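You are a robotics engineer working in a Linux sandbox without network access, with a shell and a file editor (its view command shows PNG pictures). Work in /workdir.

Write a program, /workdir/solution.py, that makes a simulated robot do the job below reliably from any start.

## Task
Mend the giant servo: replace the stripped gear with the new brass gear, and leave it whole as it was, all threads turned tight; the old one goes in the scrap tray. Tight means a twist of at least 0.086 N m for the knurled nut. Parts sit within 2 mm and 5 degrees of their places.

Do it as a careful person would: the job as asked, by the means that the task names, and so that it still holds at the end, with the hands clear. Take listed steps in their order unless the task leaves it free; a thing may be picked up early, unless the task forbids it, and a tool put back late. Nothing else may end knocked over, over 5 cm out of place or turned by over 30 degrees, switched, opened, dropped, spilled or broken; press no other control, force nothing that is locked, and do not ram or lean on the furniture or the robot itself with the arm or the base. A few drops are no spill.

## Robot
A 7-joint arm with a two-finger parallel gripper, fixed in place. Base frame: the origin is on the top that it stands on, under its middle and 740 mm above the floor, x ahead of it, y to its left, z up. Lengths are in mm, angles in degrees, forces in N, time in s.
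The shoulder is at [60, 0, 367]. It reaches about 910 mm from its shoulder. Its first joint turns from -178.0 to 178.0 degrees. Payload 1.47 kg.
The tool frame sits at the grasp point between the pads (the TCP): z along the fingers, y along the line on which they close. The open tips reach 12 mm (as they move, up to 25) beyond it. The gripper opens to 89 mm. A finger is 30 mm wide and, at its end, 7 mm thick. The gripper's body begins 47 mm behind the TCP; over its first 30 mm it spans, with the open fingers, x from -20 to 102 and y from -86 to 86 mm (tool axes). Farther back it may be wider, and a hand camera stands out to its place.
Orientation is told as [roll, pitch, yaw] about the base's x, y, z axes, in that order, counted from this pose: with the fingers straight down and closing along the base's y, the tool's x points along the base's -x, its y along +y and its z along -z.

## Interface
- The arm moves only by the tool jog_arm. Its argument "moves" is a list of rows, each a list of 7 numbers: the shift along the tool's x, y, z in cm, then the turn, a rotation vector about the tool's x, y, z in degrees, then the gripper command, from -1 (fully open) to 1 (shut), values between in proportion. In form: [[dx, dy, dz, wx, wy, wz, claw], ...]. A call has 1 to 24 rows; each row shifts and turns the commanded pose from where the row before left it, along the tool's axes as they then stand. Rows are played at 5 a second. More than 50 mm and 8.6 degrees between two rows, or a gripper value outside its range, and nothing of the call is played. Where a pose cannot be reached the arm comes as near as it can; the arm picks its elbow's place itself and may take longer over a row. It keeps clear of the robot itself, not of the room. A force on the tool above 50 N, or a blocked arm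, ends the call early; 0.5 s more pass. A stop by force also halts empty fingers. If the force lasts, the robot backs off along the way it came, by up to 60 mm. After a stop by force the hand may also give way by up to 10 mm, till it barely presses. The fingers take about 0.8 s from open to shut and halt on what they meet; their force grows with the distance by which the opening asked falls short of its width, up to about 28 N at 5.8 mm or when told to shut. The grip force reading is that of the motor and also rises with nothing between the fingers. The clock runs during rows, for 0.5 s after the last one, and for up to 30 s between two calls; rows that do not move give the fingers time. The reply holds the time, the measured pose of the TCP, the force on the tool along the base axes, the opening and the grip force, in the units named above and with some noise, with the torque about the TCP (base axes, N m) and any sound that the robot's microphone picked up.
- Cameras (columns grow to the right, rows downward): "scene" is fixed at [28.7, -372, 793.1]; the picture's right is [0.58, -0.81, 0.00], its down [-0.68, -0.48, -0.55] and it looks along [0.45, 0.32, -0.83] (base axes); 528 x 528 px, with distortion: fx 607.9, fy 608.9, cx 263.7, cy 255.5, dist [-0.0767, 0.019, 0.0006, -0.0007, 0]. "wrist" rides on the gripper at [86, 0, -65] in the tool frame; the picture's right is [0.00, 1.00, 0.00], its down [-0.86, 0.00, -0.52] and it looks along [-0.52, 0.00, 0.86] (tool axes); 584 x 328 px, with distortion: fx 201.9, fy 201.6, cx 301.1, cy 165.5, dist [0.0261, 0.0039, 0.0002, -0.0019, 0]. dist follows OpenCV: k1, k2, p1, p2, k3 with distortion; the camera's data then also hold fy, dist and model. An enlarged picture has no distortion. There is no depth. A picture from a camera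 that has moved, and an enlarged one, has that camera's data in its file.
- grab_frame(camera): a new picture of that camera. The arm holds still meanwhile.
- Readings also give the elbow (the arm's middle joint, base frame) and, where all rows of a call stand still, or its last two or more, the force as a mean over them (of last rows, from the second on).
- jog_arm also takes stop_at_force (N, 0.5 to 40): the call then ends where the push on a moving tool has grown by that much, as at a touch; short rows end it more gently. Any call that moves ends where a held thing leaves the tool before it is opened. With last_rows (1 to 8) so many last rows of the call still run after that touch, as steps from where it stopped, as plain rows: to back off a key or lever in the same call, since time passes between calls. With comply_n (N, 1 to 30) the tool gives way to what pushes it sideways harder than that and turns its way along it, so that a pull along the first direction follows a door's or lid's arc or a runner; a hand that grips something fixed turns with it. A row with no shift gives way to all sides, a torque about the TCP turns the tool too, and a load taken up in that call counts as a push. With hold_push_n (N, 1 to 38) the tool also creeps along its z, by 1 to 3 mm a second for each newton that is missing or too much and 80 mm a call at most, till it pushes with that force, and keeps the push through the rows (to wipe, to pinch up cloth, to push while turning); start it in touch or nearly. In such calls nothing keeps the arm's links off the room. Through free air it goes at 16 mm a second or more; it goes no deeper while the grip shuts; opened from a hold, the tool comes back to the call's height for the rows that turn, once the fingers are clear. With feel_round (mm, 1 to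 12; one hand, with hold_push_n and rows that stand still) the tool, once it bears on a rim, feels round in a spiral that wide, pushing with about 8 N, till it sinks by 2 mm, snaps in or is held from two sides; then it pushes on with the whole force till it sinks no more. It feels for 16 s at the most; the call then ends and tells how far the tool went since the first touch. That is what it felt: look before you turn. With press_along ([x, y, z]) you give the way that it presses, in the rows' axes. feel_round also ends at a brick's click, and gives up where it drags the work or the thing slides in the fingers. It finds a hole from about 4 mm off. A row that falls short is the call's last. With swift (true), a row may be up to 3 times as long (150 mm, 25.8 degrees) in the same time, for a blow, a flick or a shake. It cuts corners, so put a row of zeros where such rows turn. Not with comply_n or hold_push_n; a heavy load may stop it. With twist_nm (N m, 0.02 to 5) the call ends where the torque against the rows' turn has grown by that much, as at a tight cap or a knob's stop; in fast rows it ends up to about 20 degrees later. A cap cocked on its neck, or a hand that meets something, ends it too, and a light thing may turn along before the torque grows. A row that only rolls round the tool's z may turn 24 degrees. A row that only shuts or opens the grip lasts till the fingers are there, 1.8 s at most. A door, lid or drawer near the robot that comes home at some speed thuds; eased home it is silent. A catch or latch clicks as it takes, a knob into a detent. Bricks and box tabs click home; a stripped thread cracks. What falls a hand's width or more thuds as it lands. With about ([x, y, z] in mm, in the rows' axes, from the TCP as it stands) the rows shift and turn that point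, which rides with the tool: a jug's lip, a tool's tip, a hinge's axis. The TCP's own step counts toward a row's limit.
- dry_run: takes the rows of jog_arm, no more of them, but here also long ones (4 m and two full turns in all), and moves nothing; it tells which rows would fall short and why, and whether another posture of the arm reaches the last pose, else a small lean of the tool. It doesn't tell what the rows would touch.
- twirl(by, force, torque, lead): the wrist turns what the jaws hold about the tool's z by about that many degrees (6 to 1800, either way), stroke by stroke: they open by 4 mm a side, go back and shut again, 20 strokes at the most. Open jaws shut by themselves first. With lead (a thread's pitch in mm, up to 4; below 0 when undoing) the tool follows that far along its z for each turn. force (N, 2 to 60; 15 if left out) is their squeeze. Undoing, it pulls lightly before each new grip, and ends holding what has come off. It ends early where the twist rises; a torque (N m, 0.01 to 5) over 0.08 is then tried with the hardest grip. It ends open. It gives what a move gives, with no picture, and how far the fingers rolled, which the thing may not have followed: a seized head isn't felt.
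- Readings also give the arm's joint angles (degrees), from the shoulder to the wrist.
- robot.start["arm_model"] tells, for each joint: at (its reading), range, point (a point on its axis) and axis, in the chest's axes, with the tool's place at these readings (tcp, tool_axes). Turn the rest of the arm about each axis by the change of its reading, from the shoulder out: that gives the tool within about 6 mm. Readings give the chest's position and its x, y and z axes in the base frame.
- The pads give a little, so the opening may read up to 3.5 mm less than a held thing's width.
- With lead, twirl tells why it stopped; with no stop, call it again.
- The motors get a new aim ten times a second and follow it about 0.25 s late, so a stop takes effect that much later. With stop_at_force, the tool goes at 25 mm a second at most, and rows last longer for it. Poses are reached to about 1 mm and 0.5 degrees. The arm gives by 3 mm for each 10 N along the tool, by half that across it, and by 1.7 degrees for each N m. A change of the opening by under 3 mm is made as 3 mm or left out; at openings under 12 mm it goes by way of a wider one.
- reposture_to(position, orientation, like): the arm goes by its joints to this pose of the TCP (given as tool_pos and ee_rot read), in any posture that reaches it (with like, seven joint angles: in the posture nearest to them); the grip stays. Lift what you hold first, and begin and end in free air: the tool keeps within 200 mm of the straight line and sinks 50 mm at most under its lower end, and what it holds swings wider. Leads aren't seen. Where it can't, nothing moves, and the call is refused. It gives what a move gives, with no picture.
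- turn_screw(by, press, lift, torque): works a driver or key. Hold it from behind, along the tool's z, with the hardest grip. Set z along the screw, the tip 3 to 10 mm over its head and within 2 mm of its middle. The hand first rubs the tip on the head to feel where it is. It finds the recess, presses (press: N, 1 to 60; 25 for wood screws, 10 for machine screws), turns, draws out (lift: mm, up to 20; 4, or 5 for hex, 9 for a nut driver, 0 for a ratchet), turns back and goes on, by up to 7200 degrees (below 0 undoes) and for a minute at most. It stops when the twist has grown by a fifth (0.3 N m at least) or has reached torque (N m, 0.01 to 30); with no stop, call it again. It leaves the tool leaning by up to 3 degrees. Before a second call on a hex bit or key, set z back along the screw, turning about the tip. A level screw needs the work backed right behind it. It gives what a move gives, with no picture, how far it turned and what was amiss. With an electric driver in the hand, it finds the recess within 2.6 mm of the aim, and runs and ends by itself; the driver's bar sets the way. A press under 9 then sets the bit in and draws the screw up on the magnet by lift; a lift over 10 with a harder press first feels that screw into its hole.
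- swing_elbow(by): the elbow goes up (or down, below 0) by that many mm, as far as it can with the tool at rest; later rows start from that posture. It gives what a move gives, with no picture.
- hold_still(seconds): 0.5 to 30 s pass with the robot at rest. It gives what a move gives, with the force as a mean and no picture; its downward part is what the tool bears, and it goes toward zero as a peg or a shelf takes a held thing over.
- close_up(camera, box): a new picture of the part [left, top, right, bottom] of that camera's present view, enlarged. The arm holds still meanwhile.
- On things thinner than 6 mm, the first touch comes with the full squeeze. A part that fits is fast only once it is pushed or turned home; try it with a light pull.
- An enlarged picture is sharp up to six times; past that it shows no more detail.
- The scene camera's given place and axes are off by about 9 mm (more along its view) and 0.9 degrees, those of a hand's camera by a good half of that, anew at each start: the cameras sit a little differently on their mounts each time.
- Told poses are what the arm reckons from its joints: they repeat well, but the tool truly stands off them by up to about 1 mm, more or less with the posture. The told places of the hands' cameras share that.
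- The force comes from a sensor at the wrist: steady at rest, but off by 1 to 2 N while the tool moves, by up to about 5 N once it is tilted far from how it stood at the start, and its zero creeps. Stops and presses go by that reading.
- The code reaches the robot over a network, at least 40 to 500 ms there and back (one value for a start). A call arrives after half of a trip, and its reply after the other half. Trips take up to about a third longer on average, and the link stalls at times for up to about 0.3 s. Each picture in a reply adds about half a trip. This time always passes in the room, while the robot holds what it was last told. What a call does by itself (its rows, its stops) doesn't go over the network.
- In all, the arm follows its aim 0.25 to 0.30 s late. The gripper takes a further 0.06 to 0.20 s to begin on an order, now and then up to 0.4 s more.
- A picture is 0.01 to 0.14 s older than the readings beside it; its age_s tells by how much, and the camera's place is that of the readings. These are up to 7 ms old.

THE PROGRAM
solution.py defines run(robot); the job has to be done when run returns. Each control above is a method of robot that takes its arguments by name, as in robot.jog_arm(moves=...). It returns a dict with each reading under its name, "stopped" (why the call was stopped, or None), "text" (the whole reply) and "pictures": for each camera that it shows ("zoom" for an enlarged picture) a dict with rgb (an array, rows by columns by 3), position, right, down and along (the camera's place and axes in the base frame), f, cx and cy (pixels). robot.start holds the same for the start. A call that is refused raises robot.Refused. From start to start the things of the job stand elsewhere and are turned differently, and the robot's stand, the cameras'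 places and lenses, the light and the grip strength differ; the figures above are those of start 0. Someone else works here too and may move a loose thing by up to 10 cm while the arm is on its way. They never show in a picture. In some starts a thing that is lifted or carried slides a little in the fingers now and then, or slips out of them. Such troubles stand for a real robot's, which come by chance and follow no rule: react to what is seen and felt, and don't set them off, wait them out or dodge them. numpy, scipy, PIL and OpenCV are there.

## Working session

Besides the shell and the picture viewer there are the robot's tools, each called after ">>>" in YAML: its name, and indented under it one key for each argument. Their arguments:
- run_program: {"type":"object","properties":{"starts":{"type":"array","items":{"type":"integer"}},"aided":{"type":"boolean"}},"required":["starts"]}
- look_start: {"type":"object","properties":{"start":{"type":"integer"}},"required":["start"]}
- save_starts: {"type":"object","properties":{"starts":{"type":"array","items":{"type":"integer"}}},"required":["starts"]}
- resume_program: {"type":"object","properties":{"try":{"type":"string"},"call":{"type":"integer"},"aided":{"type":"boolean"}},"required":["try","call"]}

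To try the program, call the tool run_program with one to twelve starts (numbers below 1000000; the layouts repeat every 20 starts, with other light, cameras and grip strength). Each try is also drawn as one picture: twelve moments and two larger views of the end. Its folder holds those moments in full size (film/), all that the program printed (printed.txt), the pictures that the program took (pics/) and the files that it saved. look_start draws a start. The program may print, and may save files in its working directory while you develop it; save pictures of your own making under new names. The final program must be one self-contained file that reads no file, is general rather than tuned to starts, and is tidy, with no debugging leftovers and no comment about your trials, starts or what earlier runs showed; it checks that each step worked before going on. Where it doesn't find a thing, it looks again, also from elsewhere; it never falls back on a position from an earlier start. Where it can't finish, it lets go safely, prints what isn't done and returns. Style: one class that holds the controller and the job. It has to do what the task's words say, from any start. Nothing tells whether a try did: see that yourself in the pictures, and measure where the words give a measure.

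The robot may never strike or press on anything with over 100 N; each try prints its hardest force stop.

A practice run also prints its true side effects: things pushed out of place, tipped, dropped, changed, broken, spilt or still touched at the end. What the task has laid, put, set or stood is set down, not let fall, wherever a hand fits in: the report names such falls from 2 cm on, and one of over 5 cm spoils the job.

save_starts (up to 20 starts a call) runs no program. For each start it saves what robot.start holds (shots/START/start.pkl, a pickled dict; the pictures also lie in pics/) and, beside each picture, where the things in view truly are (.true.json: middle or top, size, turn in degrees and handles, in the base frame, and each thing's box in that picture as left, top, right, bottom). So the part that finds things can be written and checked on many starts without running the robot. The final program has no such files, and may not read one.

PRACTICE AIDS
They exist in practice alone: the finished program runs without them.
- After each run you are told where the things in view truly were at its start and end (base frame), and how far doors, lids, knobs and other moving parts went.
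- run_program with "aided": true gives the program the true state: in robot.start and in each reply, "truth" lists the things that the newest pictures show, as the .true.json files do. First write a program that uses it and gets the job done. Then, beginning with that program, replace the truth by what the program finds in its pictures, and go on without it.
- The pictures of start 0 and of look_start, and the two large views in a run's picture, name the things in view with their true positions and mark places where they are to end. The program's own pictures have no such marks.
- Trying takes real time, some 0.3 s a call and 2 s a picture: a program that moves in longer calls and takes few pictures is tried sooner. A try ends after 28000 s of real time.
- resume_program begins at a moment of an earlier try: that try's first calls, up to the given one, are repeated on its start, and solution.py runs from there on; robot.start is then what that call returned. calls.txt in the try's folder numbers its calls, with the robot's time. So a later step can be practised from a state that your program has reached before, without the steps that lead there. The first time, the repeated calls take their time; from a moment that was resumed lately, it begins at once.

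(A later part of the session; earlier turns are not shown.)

View /workdir/crop.png

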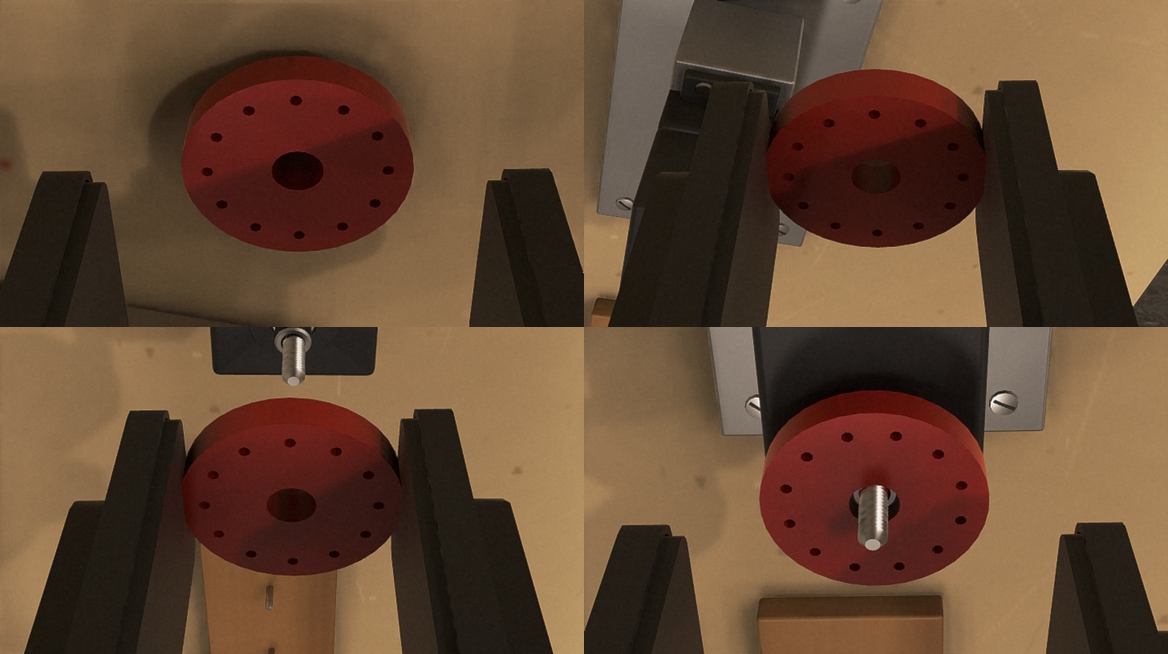

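```bash
cd /workdir && wc -l main.py solution.py && cat build.sh && cat edlib.py && sed -n 1,330p main.py
```

```text
  1413 main.py
  1381 solution.py
  2794 total
# build.sh [driver]  -> solution.py with dev logging;  build.sh final -> clean file
if [ "$1" = final ]; then grep -v '# DEV$' main.py > solution.py; else cat main.py dev.py ${1:-xrun.py} > solution.py; fi
python3 -m py_compile solution.py
s=open('main.py').read()
def rep(a,b):
    global s
    assert s.count(a)==1,(s.count(a),a)
    s=s.replace(a,b)
def between(a,b,new):
    global s
    assert s.count(a)==1,(s.count(a),a)
    i=s.index(a); j=s.index(b,i)
    s=s[:i]+new+s[j:]
def save(): open('main.py','w').write(s)
"""Mend the giant servo: open it, swap the stripped gear for the brass one, and close it again.

Lengths are in mm and angles in degrees. A pose is a 4 x 4 matrix in the base frame. A part's
own frame lies in its underside, on its bore. The servo's frame lies on the table under the
threaded post, with x toward the motor gear.
"""
from contextlib import suppress
from functools import partial
from types import SimpleNamespace as Record

import cv2
import numpy as np
from numpy.linalg import inv, norm
from scipy.optimize import least_squares, minimize
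from scipy.spatial.transform import Rotation

CRUISE = 135.0      # tool height at which a held part clears the servo
HIGH = 300.0        # tool height at which the fingers clear all that stands on the table
REACH = 765.0       # how far out the straight hand gets to the table
ROOM = 185.0        # and how close it gets to the shoulder's axis
SHOULDER = (60.0, 0.0)
JAW_TRAVEL = 89.0
FINGER_REACH = 25.0
STROKE = 150.0      # the wrist turns the nut between plus and minus this angle
PITCH = 0.7
TIGHT = 0.086       # N m
TRIES = 16
PATIENCE = 1200.0   # seconds after which a step is not begun again
LEANS = (-28, 68)   # how far the hand can lean, camera down or up, with its fingers at the table
SURE = 0.4          # share of a part's edges that must be seen in a wide search
LIKELY = 0.3        # where the part is expected, or is seen from several sides
FAINT = 0.18        # and where nothing better turns up


# ---------------------------------------------------------------------------------- geometry

def frame(place=(0, 0, 0), turn=(0, 0, 0)):
    pose = np.eye(4)
    pose[:3, :3] = Rotation.from_rotvec(np.array(turn, float), degrees=True).as_matrix()
    pose[:3, 3] = place
    return pose


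def upright(x, y, z, yaw=0.0):
    return frame((x, y, z), (0, 0, yaw))


def hand_at(x, y, z, yaw, lean=0.0):
    """The tool with its fingers straight down, or leaning about the line on which they close."""
    return upright(x, y, z, yaw) @ frame(turn=(0, 180 + lean, 0))


def raised(pose, by):
    return frame((0, 0, by)) @ pose


def roomy(pose):
    """A pose moved away from the robot's own body, if the straight hand has no room there."""
    outward = pose[:2, 3] - SHOULDER
    return frame((*outward * max(0, (ROOM + 25) / norm(outward) - 1), 0)) @ pose


def apply(pose, points):
    return np.asarray(points) @ pose[:3, :3].T + pose[:3, 3]


def turn_of(pose):
    return Rotation.from_matrix(pose[:3, :3]).as_rotvec(degrees=True)


def yaw_of(pose):
    return np.degrees(np.arctan2(-pose[0, 1], pose[1, 1]))


def bearing_of(pose):
    return np.degrees(np.arctan2(pose[1, 3], pose[0, 3]))


def tilt_of(pose):
    return np.degrees(np.arccos(np.clip(pose[2, 2], -1, 1)))


def wrap(angle, period=360.0):
    return (angle + period / 2) % period - period / 2


def polar(radius, angle):
    return np.stack([radius * np.cos(np.radians(angle)), radius * np.sin(np.radians(angle))], -1)


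def circle(radii, count):
    """Points on level circles round the origin, so many on each."""
    flat = polar(np.reshape(radii, (-1, 1)), np.arange(count) * 360 / count).reshape(-1, 2)
    return np.c_[flat, np.zeros(len(flat))]


def grid(xs, ys, zs):
    return np.stack(np.meshgrid(xs, ys, zs), -1).reshape(-1, 3).astype(float)


def spread(reach, step):
    return np.arange(-np.ceil(reach / step), np.ceil(reach / step) + 1) * step


# ------------------------------------------------------------------------------------ shapes
# A shape is a set of edge elements, each a pair of points close together on an edge.

def outline(corners, z, step):
    corners = np.vstack([corners, corners[:1]])
    run = np.concatenate([[0], np.cumsum(norm(np.diff(corners, axis=0), axis=1))])
    count = max(4, round(run[-1] / step))
    at = (np.arange(count)[:, None] + [0.45, 0.55]) * run[-1] / count
    return np.dstack([np.interp(at, run, corners[:, 0]), np.interp(at, run, corners[:, 1]), np.full_like(at, z)])


def ring(radius, z, step, centre=(0, 0)):
    return outline(polar(radius, np.arange(0, 360, 2)) + centre, z, step)


def oblong(back, front, side, z, step):
    return outline(np.array([[back, -side], [front, -side], [front, side], [back, side]]), z, step)


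def teeth(count, radius, z, slope):
    """The flanks of a gear's teeth, one tooth on the x axis."""
    angles = (np.arange(count)[:, None, None] + np.outer([-1, 1], [0.26 + slope / 10, 0.26 - slope / 10]))
    flanks = polar(np.array([radius - 0.07, radius + 0.07]), angles * 360 / count).reshape(-1, 2, 2)
    return np.dstack([flanks, np.full(flanks.shape[:2], z)])


def layer(low, high, size, toothed=False):
    """A slice of a part between two heights: round with this radius, or with these corners."""
    corners = polar(size, np.arange(0, 360, 15)) if np.isscalar(size) else np.array(size, float)
    sides = np.roll(corners, -1, 0) - corners
    normals = sides[:, ::-1] * [1, -1] / norm(sides, axis=1)[:, None]
    bounds = (corners * normals).sum(1)
    return Record(low=low, high=high, corners=corners, toothed=toothed, normals=normals, bounds=bounds)


def bore(radius, height):
    return np.vstack([ring(radius, 0, 0.5), ring(radius, height, 0.5)])


def hull(part):
    return np.array([(*corner, z) for one in part.layers for corner in one.corners for z in (one.low, one.high)])


def waist(part):
    """The middle of a part's widest layer."""
    widest = max(part.layers, key=lambda one: one.corners.max())
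    return np.array([part.grip[0], 0, (widest.low + widest.high) / 2])


def resting(part, tilt):
    """The pose of a part that lies tilted on the table, with its middle over the origin."""
    pose = frame(turn=(tilt, 0, 0)) @ frame((-part.grip[0], 0, -part.height / 2))
    return raised(pose, -apply(pose, hull(part))[:, 2].min())


def uprights(places, low, high, step):
    """Edges along a part's axis at these places."""
    count = max(1, round((high - low) / step))
    heights = low + (np.arange(count)[:, None] + [0.45, 0.55]) * (high - low) / count
    return np.array([[(*place, z) for z in pair] for place in places for pair in heights])


def visible_edges(part, eye, sharp):
    """The edges of a part as seen from a point in its frame; teeth are grooves when sharp, else a plain rim."""
    step = max(1.0, part.radius / 14)
    edges = [part.holes]
    for one in part.layers:
        if sharp and one.toothed:
            edges.append(uprights(1.04 * outline(one.corners, 0, step)[:, 0, :2], one.low, one.high, np.inf))
        else:
            across = one.corners @ [-eye[1], eye[0]]
            edges += [outline(one.corners, one.low, step), outline(one.corners, one.high, step),
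                      uprights(one.corners[[across.argmin(), across.argmax()]], one.low, one.high, step)]
    edges = np.vstack(edges)
    rays = (eye - edges[:, :1]) / norm(eye)
    probes = edges[:, :1] + rays * np.geomspace(0.7, 2 * part.radius + 8, 16)[:, None]
    hidden = [((probes[..., :2] @ one.normals.T < one.bounds - 0.2).all(-1)
               & (probes[..., 2] > one.low) & (probes[..., 2] < one.high)).any(1) for one in part.layers]
    return edges[~np.any(hidden, 0)]


HORN_HOLES = polar(12.42, np.arange(0, 360, 30))

# edges: what shows from above. layers, holes: its solid form. tilts: the ways that it can lie.
# period: the turn after which it looks the same. width: its size between the jaws.
# grip: the tool's place in its frame. offset: how far toward the post the hand keeps, to miss the motor gear.
# seat: its place in the servo's frame. entry: the height over the seat at which its bore begins to guide it.
# slack: the height over the seat at which it may be let go.
# colour: its red and blue tint and its brightness against the table. grain: the search's coarseness.
NUT = Record(
    name='knurled nut', edges=np.vstack([ring(7.6, 11, 0.8), ring(2.32, 11, 0.3)]),
    layers=[layer(0, 3, 5.3), layer(3, 11, 7.6)], holes=bore(2.32, 11), tilts=(0, 47, 90, 180),
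    period=0, radius=8, height=11, width=15.3, grip=(0, 0, 28), offset=0,
    seat=(0, 0, 82), entry=8, slack=1.2, colour=(-0.1, 0.25, 0), grain=0.3)
HORN = Record(
    name='horn', edges=np.vstack([ring(15.87, 8, 1.5)] + [ring(0.77, 8, 0.8, at) for at in HORN_HOLES]),
    layers=[layer(0, 3, 6.6), layer(3, 8, 15.9)], holes=bore(3.4, 8), tilts=(0, 90, 180),
    period=30, radius=16, height=8, width=31.9, grip=(0, 0, 26.5), offset=0,
    seat=(0, 0, 74), entry=16, slack=1.2, colour=(0.8, 0.2, 0), grain=0.3)
COVER = Record(
    name='gear cover', edges=np.vstack([oblong(-14.8, 47, 16, 25, 2.5), ring(8.85, 27, 3), ring(4.55, 27, 1)]),
    layers=[layer(0, 25, [(-14.8, -16), (47, -16), (47, 16), (-14.8, 16)]), layer(25, 27, 8.85)],
    holes=np.vstack([oblong(-12.8, 45, 14, 0, 2.5), ring(4.55, 27, 1)]), tilts=(0, 90, -90, 180),
    period=360, radius=36, height=27, width=33.0, grip=(16, 0, 29), offset=0,
    seat=(0, 0, 46), entry=22, slack=2.2, colour=(-0.1, 0.25, -1.0), grain=0.7)
OUTPUT = Record(
    name='output gear', edges=np.vstack([ring(2.2, 31, 0.5), ring(2.97, 31, 0.7), teeth(34, 12.13, 15.8, 0.1)]),
    layers=[layer(0, 11, 5.7), layer(11, 15.8, 12.2, True), layer(15.8, 25, 4), layer(25, 31, 3.35)],
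    holes=bore(2.2, 31), tilts=(0, 58, 90, 119, 180),
    period=360 / 34, radius=13, height=31, width=24.1, grip=(0, 0, 27.5), offset=0,
    seat=(0, 0, 49), entry=41, slack=1.2, colour=(-0.1, 0.25, 0), grain=0.3)
STRIPPED = Record(
    name='stripped gear', edges=np.vstack([ring(1.62, 16, 0.6), teeth(11, 3.5, 16, 0.1), teeth(11, 3.9, 16, 0.1)]),
    layers=[layer(0, 4.5, 3.4), layer(4.5, 9.25, 10.1, True), layer(9.25, 16, 3.7, True)],
    holes=bore(1.62, 16), tilts=(0, 32, 90, 133, 180),
    period=360 / 11, radius=11, height=16, width=20.3, grip=(0, 0, 28.5), offset=8,
    seat=(17.1, 0, 49), entry=19, slack=2.2, colour=(-0.07, 0.17, 0), grain=0.3)
BRASS = Record(**{**vars(STRIPPED), 'name': 'brass gear', 'colour': (0.05, -0.45, 0)})
PARTS = (NUT, HORN, COVER, OUTPUT, STRIPPED, BRASS)
HOUSING = Record(edges=np.vstack([oblong(-14.8, 47, 16, 71, 2), oblong(-48, 80, 37.5, 5.7, 4)]),
                 period=360, radius=50, height=72, grain=1.0)
TAB = Record(edges=np.vstack([oblong(-5.9, 4, 13, 0, 1)] + [ring(2.5, 0.8, 0.8, (0, y)) for y in (7.1, -7.1)]),
             period=0, radius=14, height=0, grain=0.3)
PLATE_BOX = ((-48, -37.5, -9), (80, 37.5, 6))
SERVO_BOXES = (PLATE_BOX, ((-36, -17, -9), (68, 17, 73)), ((-11, -11, -9), (11, 11, 94)))
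# What parts may lie on. level: the height of its outline. low, high: the bounds of its tint.
TRAY = Record(name='scrap tray', size=(110, 85), level=14, floor=4, low=(-1.2, -0.4), high=(-0.25, 0.3),
              boxes=[((x, -42, 0), (x + 6, 42, 25)) for x in (-55, 49)]
              + [((-55, y, 0), (55, y + 6, 25)) for y in (-42, 36)])
BOARD = Record(name='pin board', size=(170, 50), level=7, floor=8, low=(0.085, -0.2), high=(0.35, 0.1),
               boxes=[((-85, -25, 0), (85, 25, 8))] + [((x - 4, -4, 0), (x + 4, 4, 17)) for x in (-60, -20, 20, 60)])
THREAD_START = 4.2  # the loose nut rests this far over its seat


# ------------------------------------------------------------------------------------ vision

def new_view(picture, correction):
    axes = Rotation.from_matrix(np.stack([picture['right'], picture['down'], picture['along']], 1))
    told = frame(picture['position'], axes.as_rotvec(degrees=True))
    return Record(light=np.log(picture['rgb'].astype(np.float32) + 12), told=told, pose=told @ correction,
                  focal=np.array([picture['f'], picture.get('fy', picture['f'])]),
                  centre=np.array([picture['cx'], picture['cy']]), lens=picture.get('dist'), fields={})


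def project(view, points):
    local = (np.asarray(points) - view.pose[:3, 3]) @ view.pose[:3, :3]
    flat = local[..., :2] / np.maximum(local[..., 2:], 1e-3)
    if view.lens is not None:
        k1, k2, p1, p2 = view.lens[:4]
        square = np.minimum((flat ** 2).sum(-1, keepdims=True), 4.0)
        flat = flat * (1 + k1 * square + k2 * square ** 2 + 2 * (flat @ [p2, p1])[..., None]) + square * [p2, p1]
    return flat * view.focal + view.centre


def on_level(view, pixels, z):
    """Where the rays through these pixels meet the height z."""
    flat = (np.asarray(pixels, float) - view.centre) / view.focal
    if view.lens is not None:
        flat = cv2.undistortPoints(flat.reshape(-1, 1, 2), np.eye(3), np.array(view.lens, float)).reshape(flat.shape)
    rays = np.concatenate([flat, np.ones_like(flat[..., :1])], -1) @ view.pose[:3, :3].T
    return view.pose[:3, 3] + rays * (z - view.pose[2, 3]) / rays[..., 2:]


def footprints(view):
    """Where each pixel's ray meets the table."""
    return on_level(view, np.dstack(np.indices(view.light.shape[:2])[::-1]), 0)


def finger_zone(view):
    """The rows of a wide wrist view that the fingers reach into."""
    return np.arange(len(view.light))[:, None] > 0.58 * len(view.light)


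def scale_at(view, point):
    """Pixels to the mm."""
    return view.focal[0] / max(1.0, (point - view.pose[:3, 3]) @ view.pose[:3, 2])


def sample(image, pixels):
    rows = np.clip(pixels, -9, 9999).astype(np.float32).reshape(-1, pixels.shape[-2], 2)
    values = [cv2.remap(image, rows[k:k + 30000], None, cv2.INTER_LINEAR) for k in range(0, len(rows), 30000)]
    return np.concatenate(values).reshape(pixels.shape[:-1] + image.shape[2:])


def tint(light):
    """Red and blue against green, which shade leaves nearly alone."""
    return light[..., ::2] - light[..., 1:2]


def edge_field(view, blur):
    """Thin edges as vectors at twice their direction, so that dark on light counts like light on dark."""
    if 0 not in view.fields:
        smooth = cv2.GaussianBlur(view.light, (0, 0), 1.0)
        slope = cv2.Sobel(smooth, -1, 1, 0) + 1j * cv2.Sobel(smooth, -1, 0, 1)
        slope = np.take_along_axis(slope, abs(slope).argmax(2)[..., None], 2)[..., 0]
        noise = max(2.5 * np.median(abs(slope)), 0.05)
        thin = cv2.Canny((1000 * slope.real).astype(np.int16), (1000 * slope.imag).astype(np.int16),
                         1000 * noise, 1500 * noise, L2gradient=True) > 0
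        field = thin * np.minimum(1, abs(slope) / (3 * noise)) * np.exp(2j * np.angle(slope))
        view.fields[0] = np.dstack([field.real, field.imag]).astype(np.float32)
    if blur not in view.fields:
        view.fields[blur] = cv2.GaussianBlur(view.fields[0], (0, 0), blur) * np.float32(blur * np.sqrt(2 * np.pi))
    return view.fields[blur]


def match(view, edges, pose, blur, shifts=((0.0, 0.0, 0.0),)):
    """The share of the edges that a view shows, for each shift of the pose."""
    ends = apply(pose, edges)
    along = np.diff(project(view, ends), axis=1)[:, 0]
    twice = 2 * np.arctan2(along[:, 0], -along[:, 1])
    scores = []
    for batch in np.array_split(np.asarray(shifts), len(shifts) // 500 + 1):
        seen = sample(edge_field(view, blur), project(view, ends.mean(1) + batch[:, None]))
        scores.append(seen[..., 0] @ np.cos(twice) + seen[..., 1] @ np.sin(twice))
    return np.concatenate(scores) / len(edges)


def refine(view, shape, pose, free):
    """The best pose near this one, and its match.

    free: what may change; 0 and 1 shift it level, 2 along the line of sight, 3 to 5 turn it about its own axes.
    """
    top = frame((0, 0, shape.height))
    sight = (pose @ top - view.pose)[:3, 3]
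    steps = np.diag(np.repeat([0.25, 15 / shape.radius], 3))
    steps[2, :3] = sight / 100
```

```bash
cd /workdir && sed -n 330,720p main.py
```

```text
    steps[2, :3] = sight / 100

    def moved(amounts):
        change = amounts @ steps[list(free)]
        return frame(change[:3]) @ pose @ top @ frame(turn=change[3:]) @ inv(top)

    amounts = np.zeros(len(free))
    for blur in (2.5, 1.3):
        simplex = amounts + np.eye(len(free) + 1, len(free), -1)
        best = minimize(lambda trial: trial @ trial / 2000 - match(view, shape.edges, moved(trial), blur)[0], amounts,
                        method='Nelder-Mead', options={'initial_simplex': simplex, 'xatol': 0.03, 'fatol': 0.001})
        amounts = best.x
    return moved(amounts), -best.fun


def locate(view, shape, guess, reach, lifts=(0.0,), swing=180.0):
    """Search a view for a shape: within reach of a guess, at these lifts and turned by up to swing."""
    scale = scale_at(view, apply(guess, (0, 0, shape.height)))
    blur = max(1.3, round(shape.grain * scale, 1))
    step = 1.4 * blur / scale
    shifts = grid(spread(reach, step), spread(reach, step), lifts)
    found = []
    for turn in spread(min(swing, shape.period / 2), np.degrees(1.3 * step / shape.radius)):
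        turned = guess @ upright(0, 0, 0, turn)
        scores = match(view, shape.edges, turned, blur, shifts)
        found.append((scores.max(), frame(shifts[scores.argmax()]) @ turned))
    found.sort(key=lambda entry: -entry[0])
    free = (0, 1, 5) if shape.period else (0, 1)
    pose, score = max((refine(view, shape, pose, free) for _, pose in found[:3]), key=lambda entry: entry[1])
    turn = yaw_of(inv(guess) @ pose)
    return pose @ upright(0, 0, 0, wrap(turn, shape.period or 360) - turn), score


def crossing(sightings, point):
    """Where the lines of sight to a point of a part meet, given (view, the part's pose as seen) for each line."""
    rows, values = [[0, 0, 0.03]], [0.03 * apply(sightings[0][1], point)[2]]
    for view, pose in sightings:
        ray = apply(pose, point) - view.pose[:3, 3]
        across = np.eye(3) - np.outer(ray, ray) / (ray @ ray)
        rows.extend(across)
        values.extend(across @ view.pose[:3, 3])
    return np.linalg.lstsq(rows, values, rcond=None)[0]


def softened(view, point):
    """A view made so coarse that a gear's teeth at this point blend into a rim."""
    by = min(1.0, 1.6 / scale_at(view, point))
    return Record(**{**vars(view), 'light': cv2.resize(view.light, None, fx=by, fy=by, interpolation=cv2.INTER_AREA),
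                     'focal': view.focal * by, 'centre': (view.centre + 0.5) * by - 0.5, 'fields': {}})


def lie_of(views, part, place, levels):
    """The likeliest of the ways that a part can lie near a place on one of these levels, and its match."""
    unit = max(1.0, part.radius / 18)
    soft = [(softened(view, np.array([*place, levels[0]])), False) for view in views]

    def search(looks, tilt, base, shifts, turns, blur):
        found, rest = [], resting(part, tilt)
        for turn in turns / unit if tilt % 180 or part is COVER else [0]:
            pose, scores = base @ upright(0, 0, 0, turn) @ rest, []
            for view, sharp in looks:
                edges = visible_edges(part, apply(inv(pose), view.pose[:3, 3]), sharp)
                pixels = max(1, round(blur * unit * scale_at(view, base[:3, 3])))
                scores.append((match(view, edges, pose, pixels, shifts) - 0.15) * np.sqrt(len(edges)) / 10)
            scores = np.mean(scores, 0)
            found.append((frame(shifts[scores.argmax()]) @ pose @ inv(rest), scores.max()))
        return max(found, key=lambda entry: entry[1])

    wide, fine, found = spread(14, 1) * unit, spread(1.6, 0.4) * unit, []
    for tilt in part.tilts:
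        base, _ = search(soft, tilt, upright(*place, 0), grid(wide, wide, levels), np.arange(0, 360 * unit, 15), 0.6)
        base, score = search(soft + [(view, True) for view in views], tilt, base,
                             grid(fine, fine, spread(2, 1)), spread(12, 4), 0.4)
        found.append((base @ resting(part, tilt), score))
    return max(found, key=lambda entry: entry[1])


def red_spots(view):
    """Red things of the horn's size, each with how much its surroundings look like a wooden top."""
    red, blue = np.moveaxis(tint(view.light), 2, 0)
    mask = cv2.morphologyEx(((red > 0.55) & (blue > -0.35)).astype(np.uint8), cv2.MORPH_CLOSE, np.ones((3, 3)))
    _, _, boxes, centres = cv2.connectedComponentsWithStats(mask)
    around = circle([50, 70, 90], 36) - (0, 0, 40)
    spots = []
    for box, centre in zip(boxes[1:], centres[1:]):
        place = on_level(view, centre, 80)
        if 18 < max(box[2:4]) / scale_at(view, place) < 60 and 200 < norm(place[:2]) < 850:
            spots.append((np.median(sample(red - blue, project(view, place + around))), place))
    return spots


def inside(pose, box, points, margin=0.0):
    local = apply(inv(pose), points)
    return ((local > np.subtract(box[0], margin)) & (local < np.add(box[1], margin))).all(-1)


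def disc(radius):
    return cv2.getStructuringElement(cv2.MORPH_ELLIPSE, (2 * int(radius) + 1,) * 2)


def tinted(colour, thing):
    """Where a colour, taken against the table's, is that of the tray or the pin board."""
    return ((colour[..., :2] > thing.low) & (colour[..., :2] < thing.high)).all(-1) & (colour[..., 2] > -1.5)


def likeness(colour, part):
    """About 1 where a colour, taken against the table's, is that of a part."""
    foreign = tinted(colour, TRAY) | (tinted(colour, BOARD) & (part is COVER))
    return (np.minimum(colour @ part.colour / norm(part.colour) ** 2, 1.2) * ~foreign).astype(np.float32)


def hand_points(gap):
    """Points on the fingers, under the gripper's body and along the wrist's slim side, in the tool's frame."""
    fingers = [grid(np.linspace(-17, 17, 7), np.outer([-1, 1], gap / 2 + np.linspace(-3, 9 + 0.8 * up, 4)).ravel(),
                    [FINGER_REACH - up]) for up in (0, 12, 24, 40)]
    wrist = [grid([-28 if up < 100 else -55], spread(60 if up < 190 else 100, 20), [-up]) for up in range(60, 320, 18)]
    return np.vstack(fingers), grid(np.linspace(-28, 110, 11), np.linspace(-94, 94, 13), [-45]), np.vstack(wrist)


# --------------------------------------------------------------------------------------- job

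class ServoMender:
    """Drives the arm and the wrist camera through the repair."""

    def __init__(self, robot):
        self.robot = robot
        self.claw = -1.0
        self.latched = False    # whether the cover was last heard to snap home rather than to pop off
        self.bias = np.eye(4)   # takes the tool's readings to the frame in which the camera's place is told
        self.take(robot.start)
        self.correction = np.eye(4)
        self.camera = new_view(robot.start['pictures']['wrist'], self.correction)
        self.mount = inv(self.tool) @ self.camera.told
        self.servo = None       # the servo's frame
        self.survey = []        # wide views from high up
        self.table = None       # the table's colour
        self.tab = None         # a mounting tab in the servo's frame, as a landmark
        self.seats = {part.name: frame(part.seat) for part in PARTS}
        self.stands = {}        # where the tray and the pin board were last seen
        self.blocked = []       # places and yaws at which the hand did not get down
        self.poses = {}         # where each part was last seen
        self.part = None        # the part in the fingers
        self.held = None        # its pose in the tool's frame

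    # ------------------------------------------------------------------------------- motion

    def take(self, reply):
        """Keep the readings of a reply."""
        self.reply = reply
        turn = Rotation.from_euler('xyz', reply['ee_rot'], degrees=True).as_rotvec(degrees=True)
        self.tool = self.bias @ frame(reply['tool_pos'], turn) @ hand_at(0, 0, 0, 0)
        heard = str(reply.get('heard', ''))
        if 'snap' in heard or 'pop' in heard:
            self.latched = heard.rfind('snap') > heard.rfind('pop')

    def jog(self, rows, **options):
        """Play rows of a shift (mm) and a turn; false if the arm stopped early."""
        moves = [[float(v) for v in (*np.divide(row[:3], 10), *row[3:], self.claw)] for row in rows]
        for first in range(0, len(moves), 24):
            self.take(self.robot.jog_arm(moves=moves[first:first + 24], **options))
            if self.part and (self.reply['finger_gap'] < 3 or self.emptied()):
                self.lose()
            if self.reply['stopped']:
                return False
        return True

    def emptied(self):
        return 'left the tool' in (self.reply['stopped'] or '')

    def lose(self):
        """The part has left the pads: note where, and get the fingers clear of it."""
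        part = self.part
        self.remember(part, self.tool @ self.held)
        self.let_go(part)
        self.rise_to(max(CRUISE, self.tool[2, 3]), 10)
        raise RuntimeError(f'the {part.name} slipped out of the fingers')

    def rest(self):
        self.take(self.robot.hold_still(seconds=0.5))

    def set_jaws(self, gap):
        self.claw = float(np.clip(1 - 2 * gap / JAW_TRAVEL, -1, 1))

    def grip(self, gap):
        self.set_jaws(gap)
        self.jog([np.zeros(6)])

    def wrist_angle(self):
        return self.reply['joint angles'][6]

    def move(self, goal, step=40.0, **options):
        """Go straight to a pose, rolling whichever way the wrist allows; false if stopped."""
        start, change = self.tool, inv(self.tool) @ goal
        swing = wrap(bearing_of(goal) - bearing_of(start))
        roll = yaw_of(change)
        if abs(self.wrist_angle() + swing + roll) > 180:
            roll -= 360 * np.sign(self.wrist_angle() + swing + roll)
        lean = turn_of(upright(0, 0, 0, -roll) @ change)
        count = int(max(norm(change[:3, 3]) / step, (abs(roll) + norm(lean)) / 8.4)) + 1
        way = [frame(share * change[:3, 3], (0, 0, share * roll)) @ frame(turn=share * lean)
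               for share in np.linspace(0, 1, count + 1)]
        steps = [inv(before) @ after for before, after in zip(way, way[1:])]
        if self.jog([(*row[:3, 3], *turn_of(row)) for row in steps], **options):
            return True
        return self.emptied() and self.move(goal, step, **options)

    def rise_to(self, height, step=30.0, **options):
        return self.move(raised(self.tool, height - self.tool[2, 3]), step, **options)

    def travel(self, goal):
        """Go to a pose by way of a safe height."""
        level = max(CRUISE, goal[2, 3])
        if self.tool[2, 3] < CRUISE - 5:
            self.rise_to(CRUISE)
        self.move(raised(goal, level - goal[2, 3]))
        if norm((self.tool - goal)[:2, 3]) > 8 and self.straighten():
            self.move(raised(goal, level - goal[2, 3]))
        if goal[2, 3] < level and not self.move(goal, 5, stop_at_force=6):
            self.blocked.append((goal[:3, 3], yaw_of(goal)))
            self.withdraw()
            raise RuntimeError('the hand met something on its way down')

    def raise_elbow(self):
        self.take(self.robot.swing_elbow(by=200))

    def straighten(self):
        """Put the arm back in its plain posture if the shoulder or wrist has flipped, which cuts its reach.

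        True if it had to.
        """
        if abs(self.reply['joint angles'][4]) > 25:
            self.raise_elbow()
        pose, bearing = self.tool, bearing_of(self.tool)
        swivel, _, _, _, twist, bend, _ = self.reply['joint angles']
        if abs(wrap(swivel - bearing)) < 70 and abs(twist) < 70 and bend > 0:
            return False
        note('FLIPPED', np.array(self.reply['joint angles']))  # DEV
        self.rise_to(HIGH)
        self.move(hand_at(*polar(450, bearing), HIGH + 100, yaw_of(pose)))
        plain = [bearing, 0, 0, 100, 0, 80, np.clip(wrap(bearing + 180 - yaw_of(pose)), -170, 170)]
        with suppress(self.robot.Refused):
            self.take(self.robot.reposture_to(position=self.reply['tool_pos'], orientation=self.reply['ee_rot'],
                                              like=[float(angle) for angle in plain]))
        note('PLAIN', np.array(self.reply['joint angles']))  # DEV
        self.move(raised(pose, HIGH - pose[2, 3]))
        return True

    def lean_to(self, lean):
        """Lean the hand where it is, in stages, keeping the elbow up and so clear of the things round it."""
        place, yaw = self.tool[:3, 3], yaw_of(self.tool)
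        now = np.degrees(np.arcsin(self.tool[2, 0]))
        for stage in np.linspace(now, lean, int((abs(lean - now) + 20) / 24) + 1)[1:]:
            self.move(hand_at(*place, yaw, stage))
            self.raise_elbow()

    def withdraw(self):
        """Rise to the cruising height and stand the hand straight."""
        self.rise_to(max(CRUISE, self.tool[2, 3]))
        if norm(self.tool[:2, 3] - SHOULDER) < ROOM:
            self.move(roomy(self.tool))
        self.lean_to(0)

    def roll(self, angle, step=23.0, **options):
        """Turn about the tool's own axis; false if stopped."""
        count = int(abs(angle) / step) + 1
        return self.jog([(0, 0, 0, 0, 0, angle / count)] * count, **options)

    # ------------------------------------------------------------------------------ looking

    def wide(self):
        return new_view(self.robot.grab_frame(camera='wrist')['pictures']['wrist'], self.correction)

    def zoom(self, point, half):
        """An enlarged wrist view that shows at least half (mm) on all sides of a point."""
        self.camera.pose = self.tool @ self.mount @ self.correction
        size = np.array(self.camera.light.shape[1::-1], float)
        box = size * np.clip(half * scale_at(self.camera, point) / size[1], 1 / 12, 0.49)
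        middle = np.clip(project(self.camera, point), box, size - box)
        reply = self.robot.close_up(camera='wrist', box=[float(v) for v in (*(middle - box), *(middle + box))])
        return new_view(reply['pictures']['zoom'], self.correction)

    def horn_guesses(self):
        """Places where the horn may be, the likeliest first; then more, as the wrist camera looks round."""
        start = raised(self.tool, max(0, HIGH + 50 - self.tool[2, 3]))
        views = [new_view(self.robot.start['pictures'][name], np.eye(4)) for name in ('scene', 'wrist')]
        for wrist in (0, 120, -120, None):
            spots = sorted((spot for view in views for spot in red_spots(view)), key=lambda spot: -spot[0])
            yield from (place for _, place in spots[:3])
            if wrist is not None:
                self.move(start, 20, stop_at_force=10)
                self.roll(wrist - self.wrist_angle(), 8, stop_at_force=10)
                views = [new_view(self.robot.grab_frame(camera='scene')['pictures']['scene'], np.eye(4)), self.wide()]

    def sight_horn(self, guess, swing):
        """An enlarged view toward a rough guess of the horn's pose, its pose in that view, and the match."""
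        top = apply(guess, (0, 0, HORN.height))
        view = self.zoom(top, 40)
        spots = [place for _, place in red_spots(view) if norm((place - top)[:2]) < 45] or [top]
        sights = [on_level(view, project(view, spots[0]), 80 + lift) - (0, 0, 6) for lift in spread(24, 6)]
        found = [locate(view, HORN, upright(*sight, yaw_of(guess)), 7, swing=swing) for sight in sights]
        return view, *max(found, key=lambda entry: entry[1])

    def find_servo(self):
        """Find the horn, then the way that the servo's housing lies under it."""
        for x, y, _ in self.horn_guesses():
            facing = np.degrees(np.arctan2(y, x)) + 180
            yaw = facing + np.clip(wrap(yaw_of(self.tool) - facing), -150, 150)
            self.move(hand_at(x, y, HIGH, yaw), 20, stop_at_force=10)
            self.straighten()
            view, horn, score = self.sight_horn(upright(x, y, HORN.seat[2]), 180)
            note('horn', horn, score)  # DEV
            if score < SURE:
                continue
            horn, _ = refine(view, HORN, horn, (0, 1, 2, 5))
            self.calibrate([(view, horn, 0.6)])
            x, y = self.poses[HORN.name][:2, 3]
            self.servo, score = locate(self.zoom(np.array([x, y, 40]), 85), HOUSING, upright(x, y, 0), 3)
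            note('housing', self.servo, score)  # DEV
            if score > 0.25:
                return view, horn
        raise RuntimeError('the servo was not found')

    def calibrate(self, sightings):
        """Fit the camera's true mounting and the horn's place to sightings: (view, horn as seen, its doubt)."""
        holes = np.c_[HORN_HOLES, np.full(12, HORN.height)]
        pixels = [project(view, apply(horn, holes)) for view, horn, _ in sightings]

        def errors(values):
            model = apply(upright(*values[6:8], HORN.seat[2], values[8]), holes)
            terms = [values[:3] / 5, values[3:6] / 0.8]
            for (view, _, doubt), seen in zip(sightings, pixels):
                trial = Record(**{**vars(view), 'pose': view.told @ frame(values[:3], values[3:6])})
                off = (on_level(trial, seen, model[0, 2]) - model)[:, :2]
                terms += [off.mean(0) / doubt, (off - off.mean(0)).ravel() * 2 / doubt]
            return np.concatenate(terms)

        last = sightings[-1][1]
        values = least_squares(errors, [0] * 6 + [*last[:2, 3], yaw_of(last)]).x
        note('calib', values, norm(errors(values)))  # DEV
        self.correction = frame(values[:3], values[3:6])
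        self.poses[HORN.name] = upright(*values[6:8], HORN.seat[2], values[8])

    def align(self, stations):
        """Fit the camera's told mounting and the bias of the readings to pairs of tool and camera poses."""
        rows = np.vstack([np.c_[tool[:3, :3], np.eye(3, 2)] for tool, _ in stations])
        values = np.linalg.lstsq(rows, np.hstack([(told - tool)[:3, 3] for tool, told in stations]), rcond=None)[0]
        turns = Rotation.from_matrix([(inv(tool) @ told)[:3, :3] for tool, told in stations])
        self.mount = frame(values[:3], turns.mean().as_rotvec(degrees=True))
        self.bias = frame((*values[3:], 0))
        self.tool = self.bias @ self.tool
        note('align', values)  # DEV

    def work_yaw(self):
        """The hand's yaw at the servo: jaws across the housing, wrist near the middle of its range."""
        outward = self.servo[:2, 0] @ self.servo[:2, 3] > 0
        return yaw_of(self.servo) + 180 * outward

    def measure_horn(self, sightings):
        """Calibrate the camera on the horn's holes, seen from close by and from several sides."""
        stations = []
        for height, roll, doubt in ((175, 0, 0.3), (118, 0, 0.15), (118, 100, 0.1), (118, -200, 0.1), (118, 100, 0.15)):
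            horn = self.poses[HORN.name]
            if roll:
                self.roll(roll)
            else:
                self.move(hand_at(*horn[:2, 3], height, self.work_yaw()), 30, stop_at_force=10)
            self.rest()
            view = self.zoom(apply(horn, (0, 0, HORN.height)), 24)
            stations.append((self.tool, view.told))
            seen, score = locate(view, HORN, horn, 7, (-8, -4, 0, 4, 8), 4)
            note('sight', seen, score)  # DEV
            if score < SURE:
                view, seen, score = self.sight_horn(horn, 4)
                note('wide sight', seen, score)  # DEV
            if score > SURE:
                sightings.append((view, refine(view, HORN, seen, range(6))[0], doubt))
                self.calibrate(sightings)
        if len(sightings) < 5:
            raise RuntimeError('the horn could not be measured')
        self.align(stations)

    def measure_servo(self):
        """Fix the servo's frame by the horn and the housing, and note a landmark that stays when they are off."""
        post = self.poses[HORN.name][:2, 3]
        self.servo = upright(*post, 0, yaw_of(self.servo))
        outward = abs(wrap(self.work_yaw() - yaw_of(self.servo))) > 90
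        tab = upright(53.5, 0, 34.5) if outward else upright(-21.5, 0, 34.5, 180)
        near = self.zoom((self.servo @ tab)[:3, 3], 22)
        self.move(hand_at(*post, 175, self.work_yaw()))
        housing, _ = refine(self.zoom(apply(self.servo, (16, 0, 50)), 70), HOUSING, self.servo, (0, 1, 5))
        self.servo = upright(*post, 0, yaw_of(housing))
```

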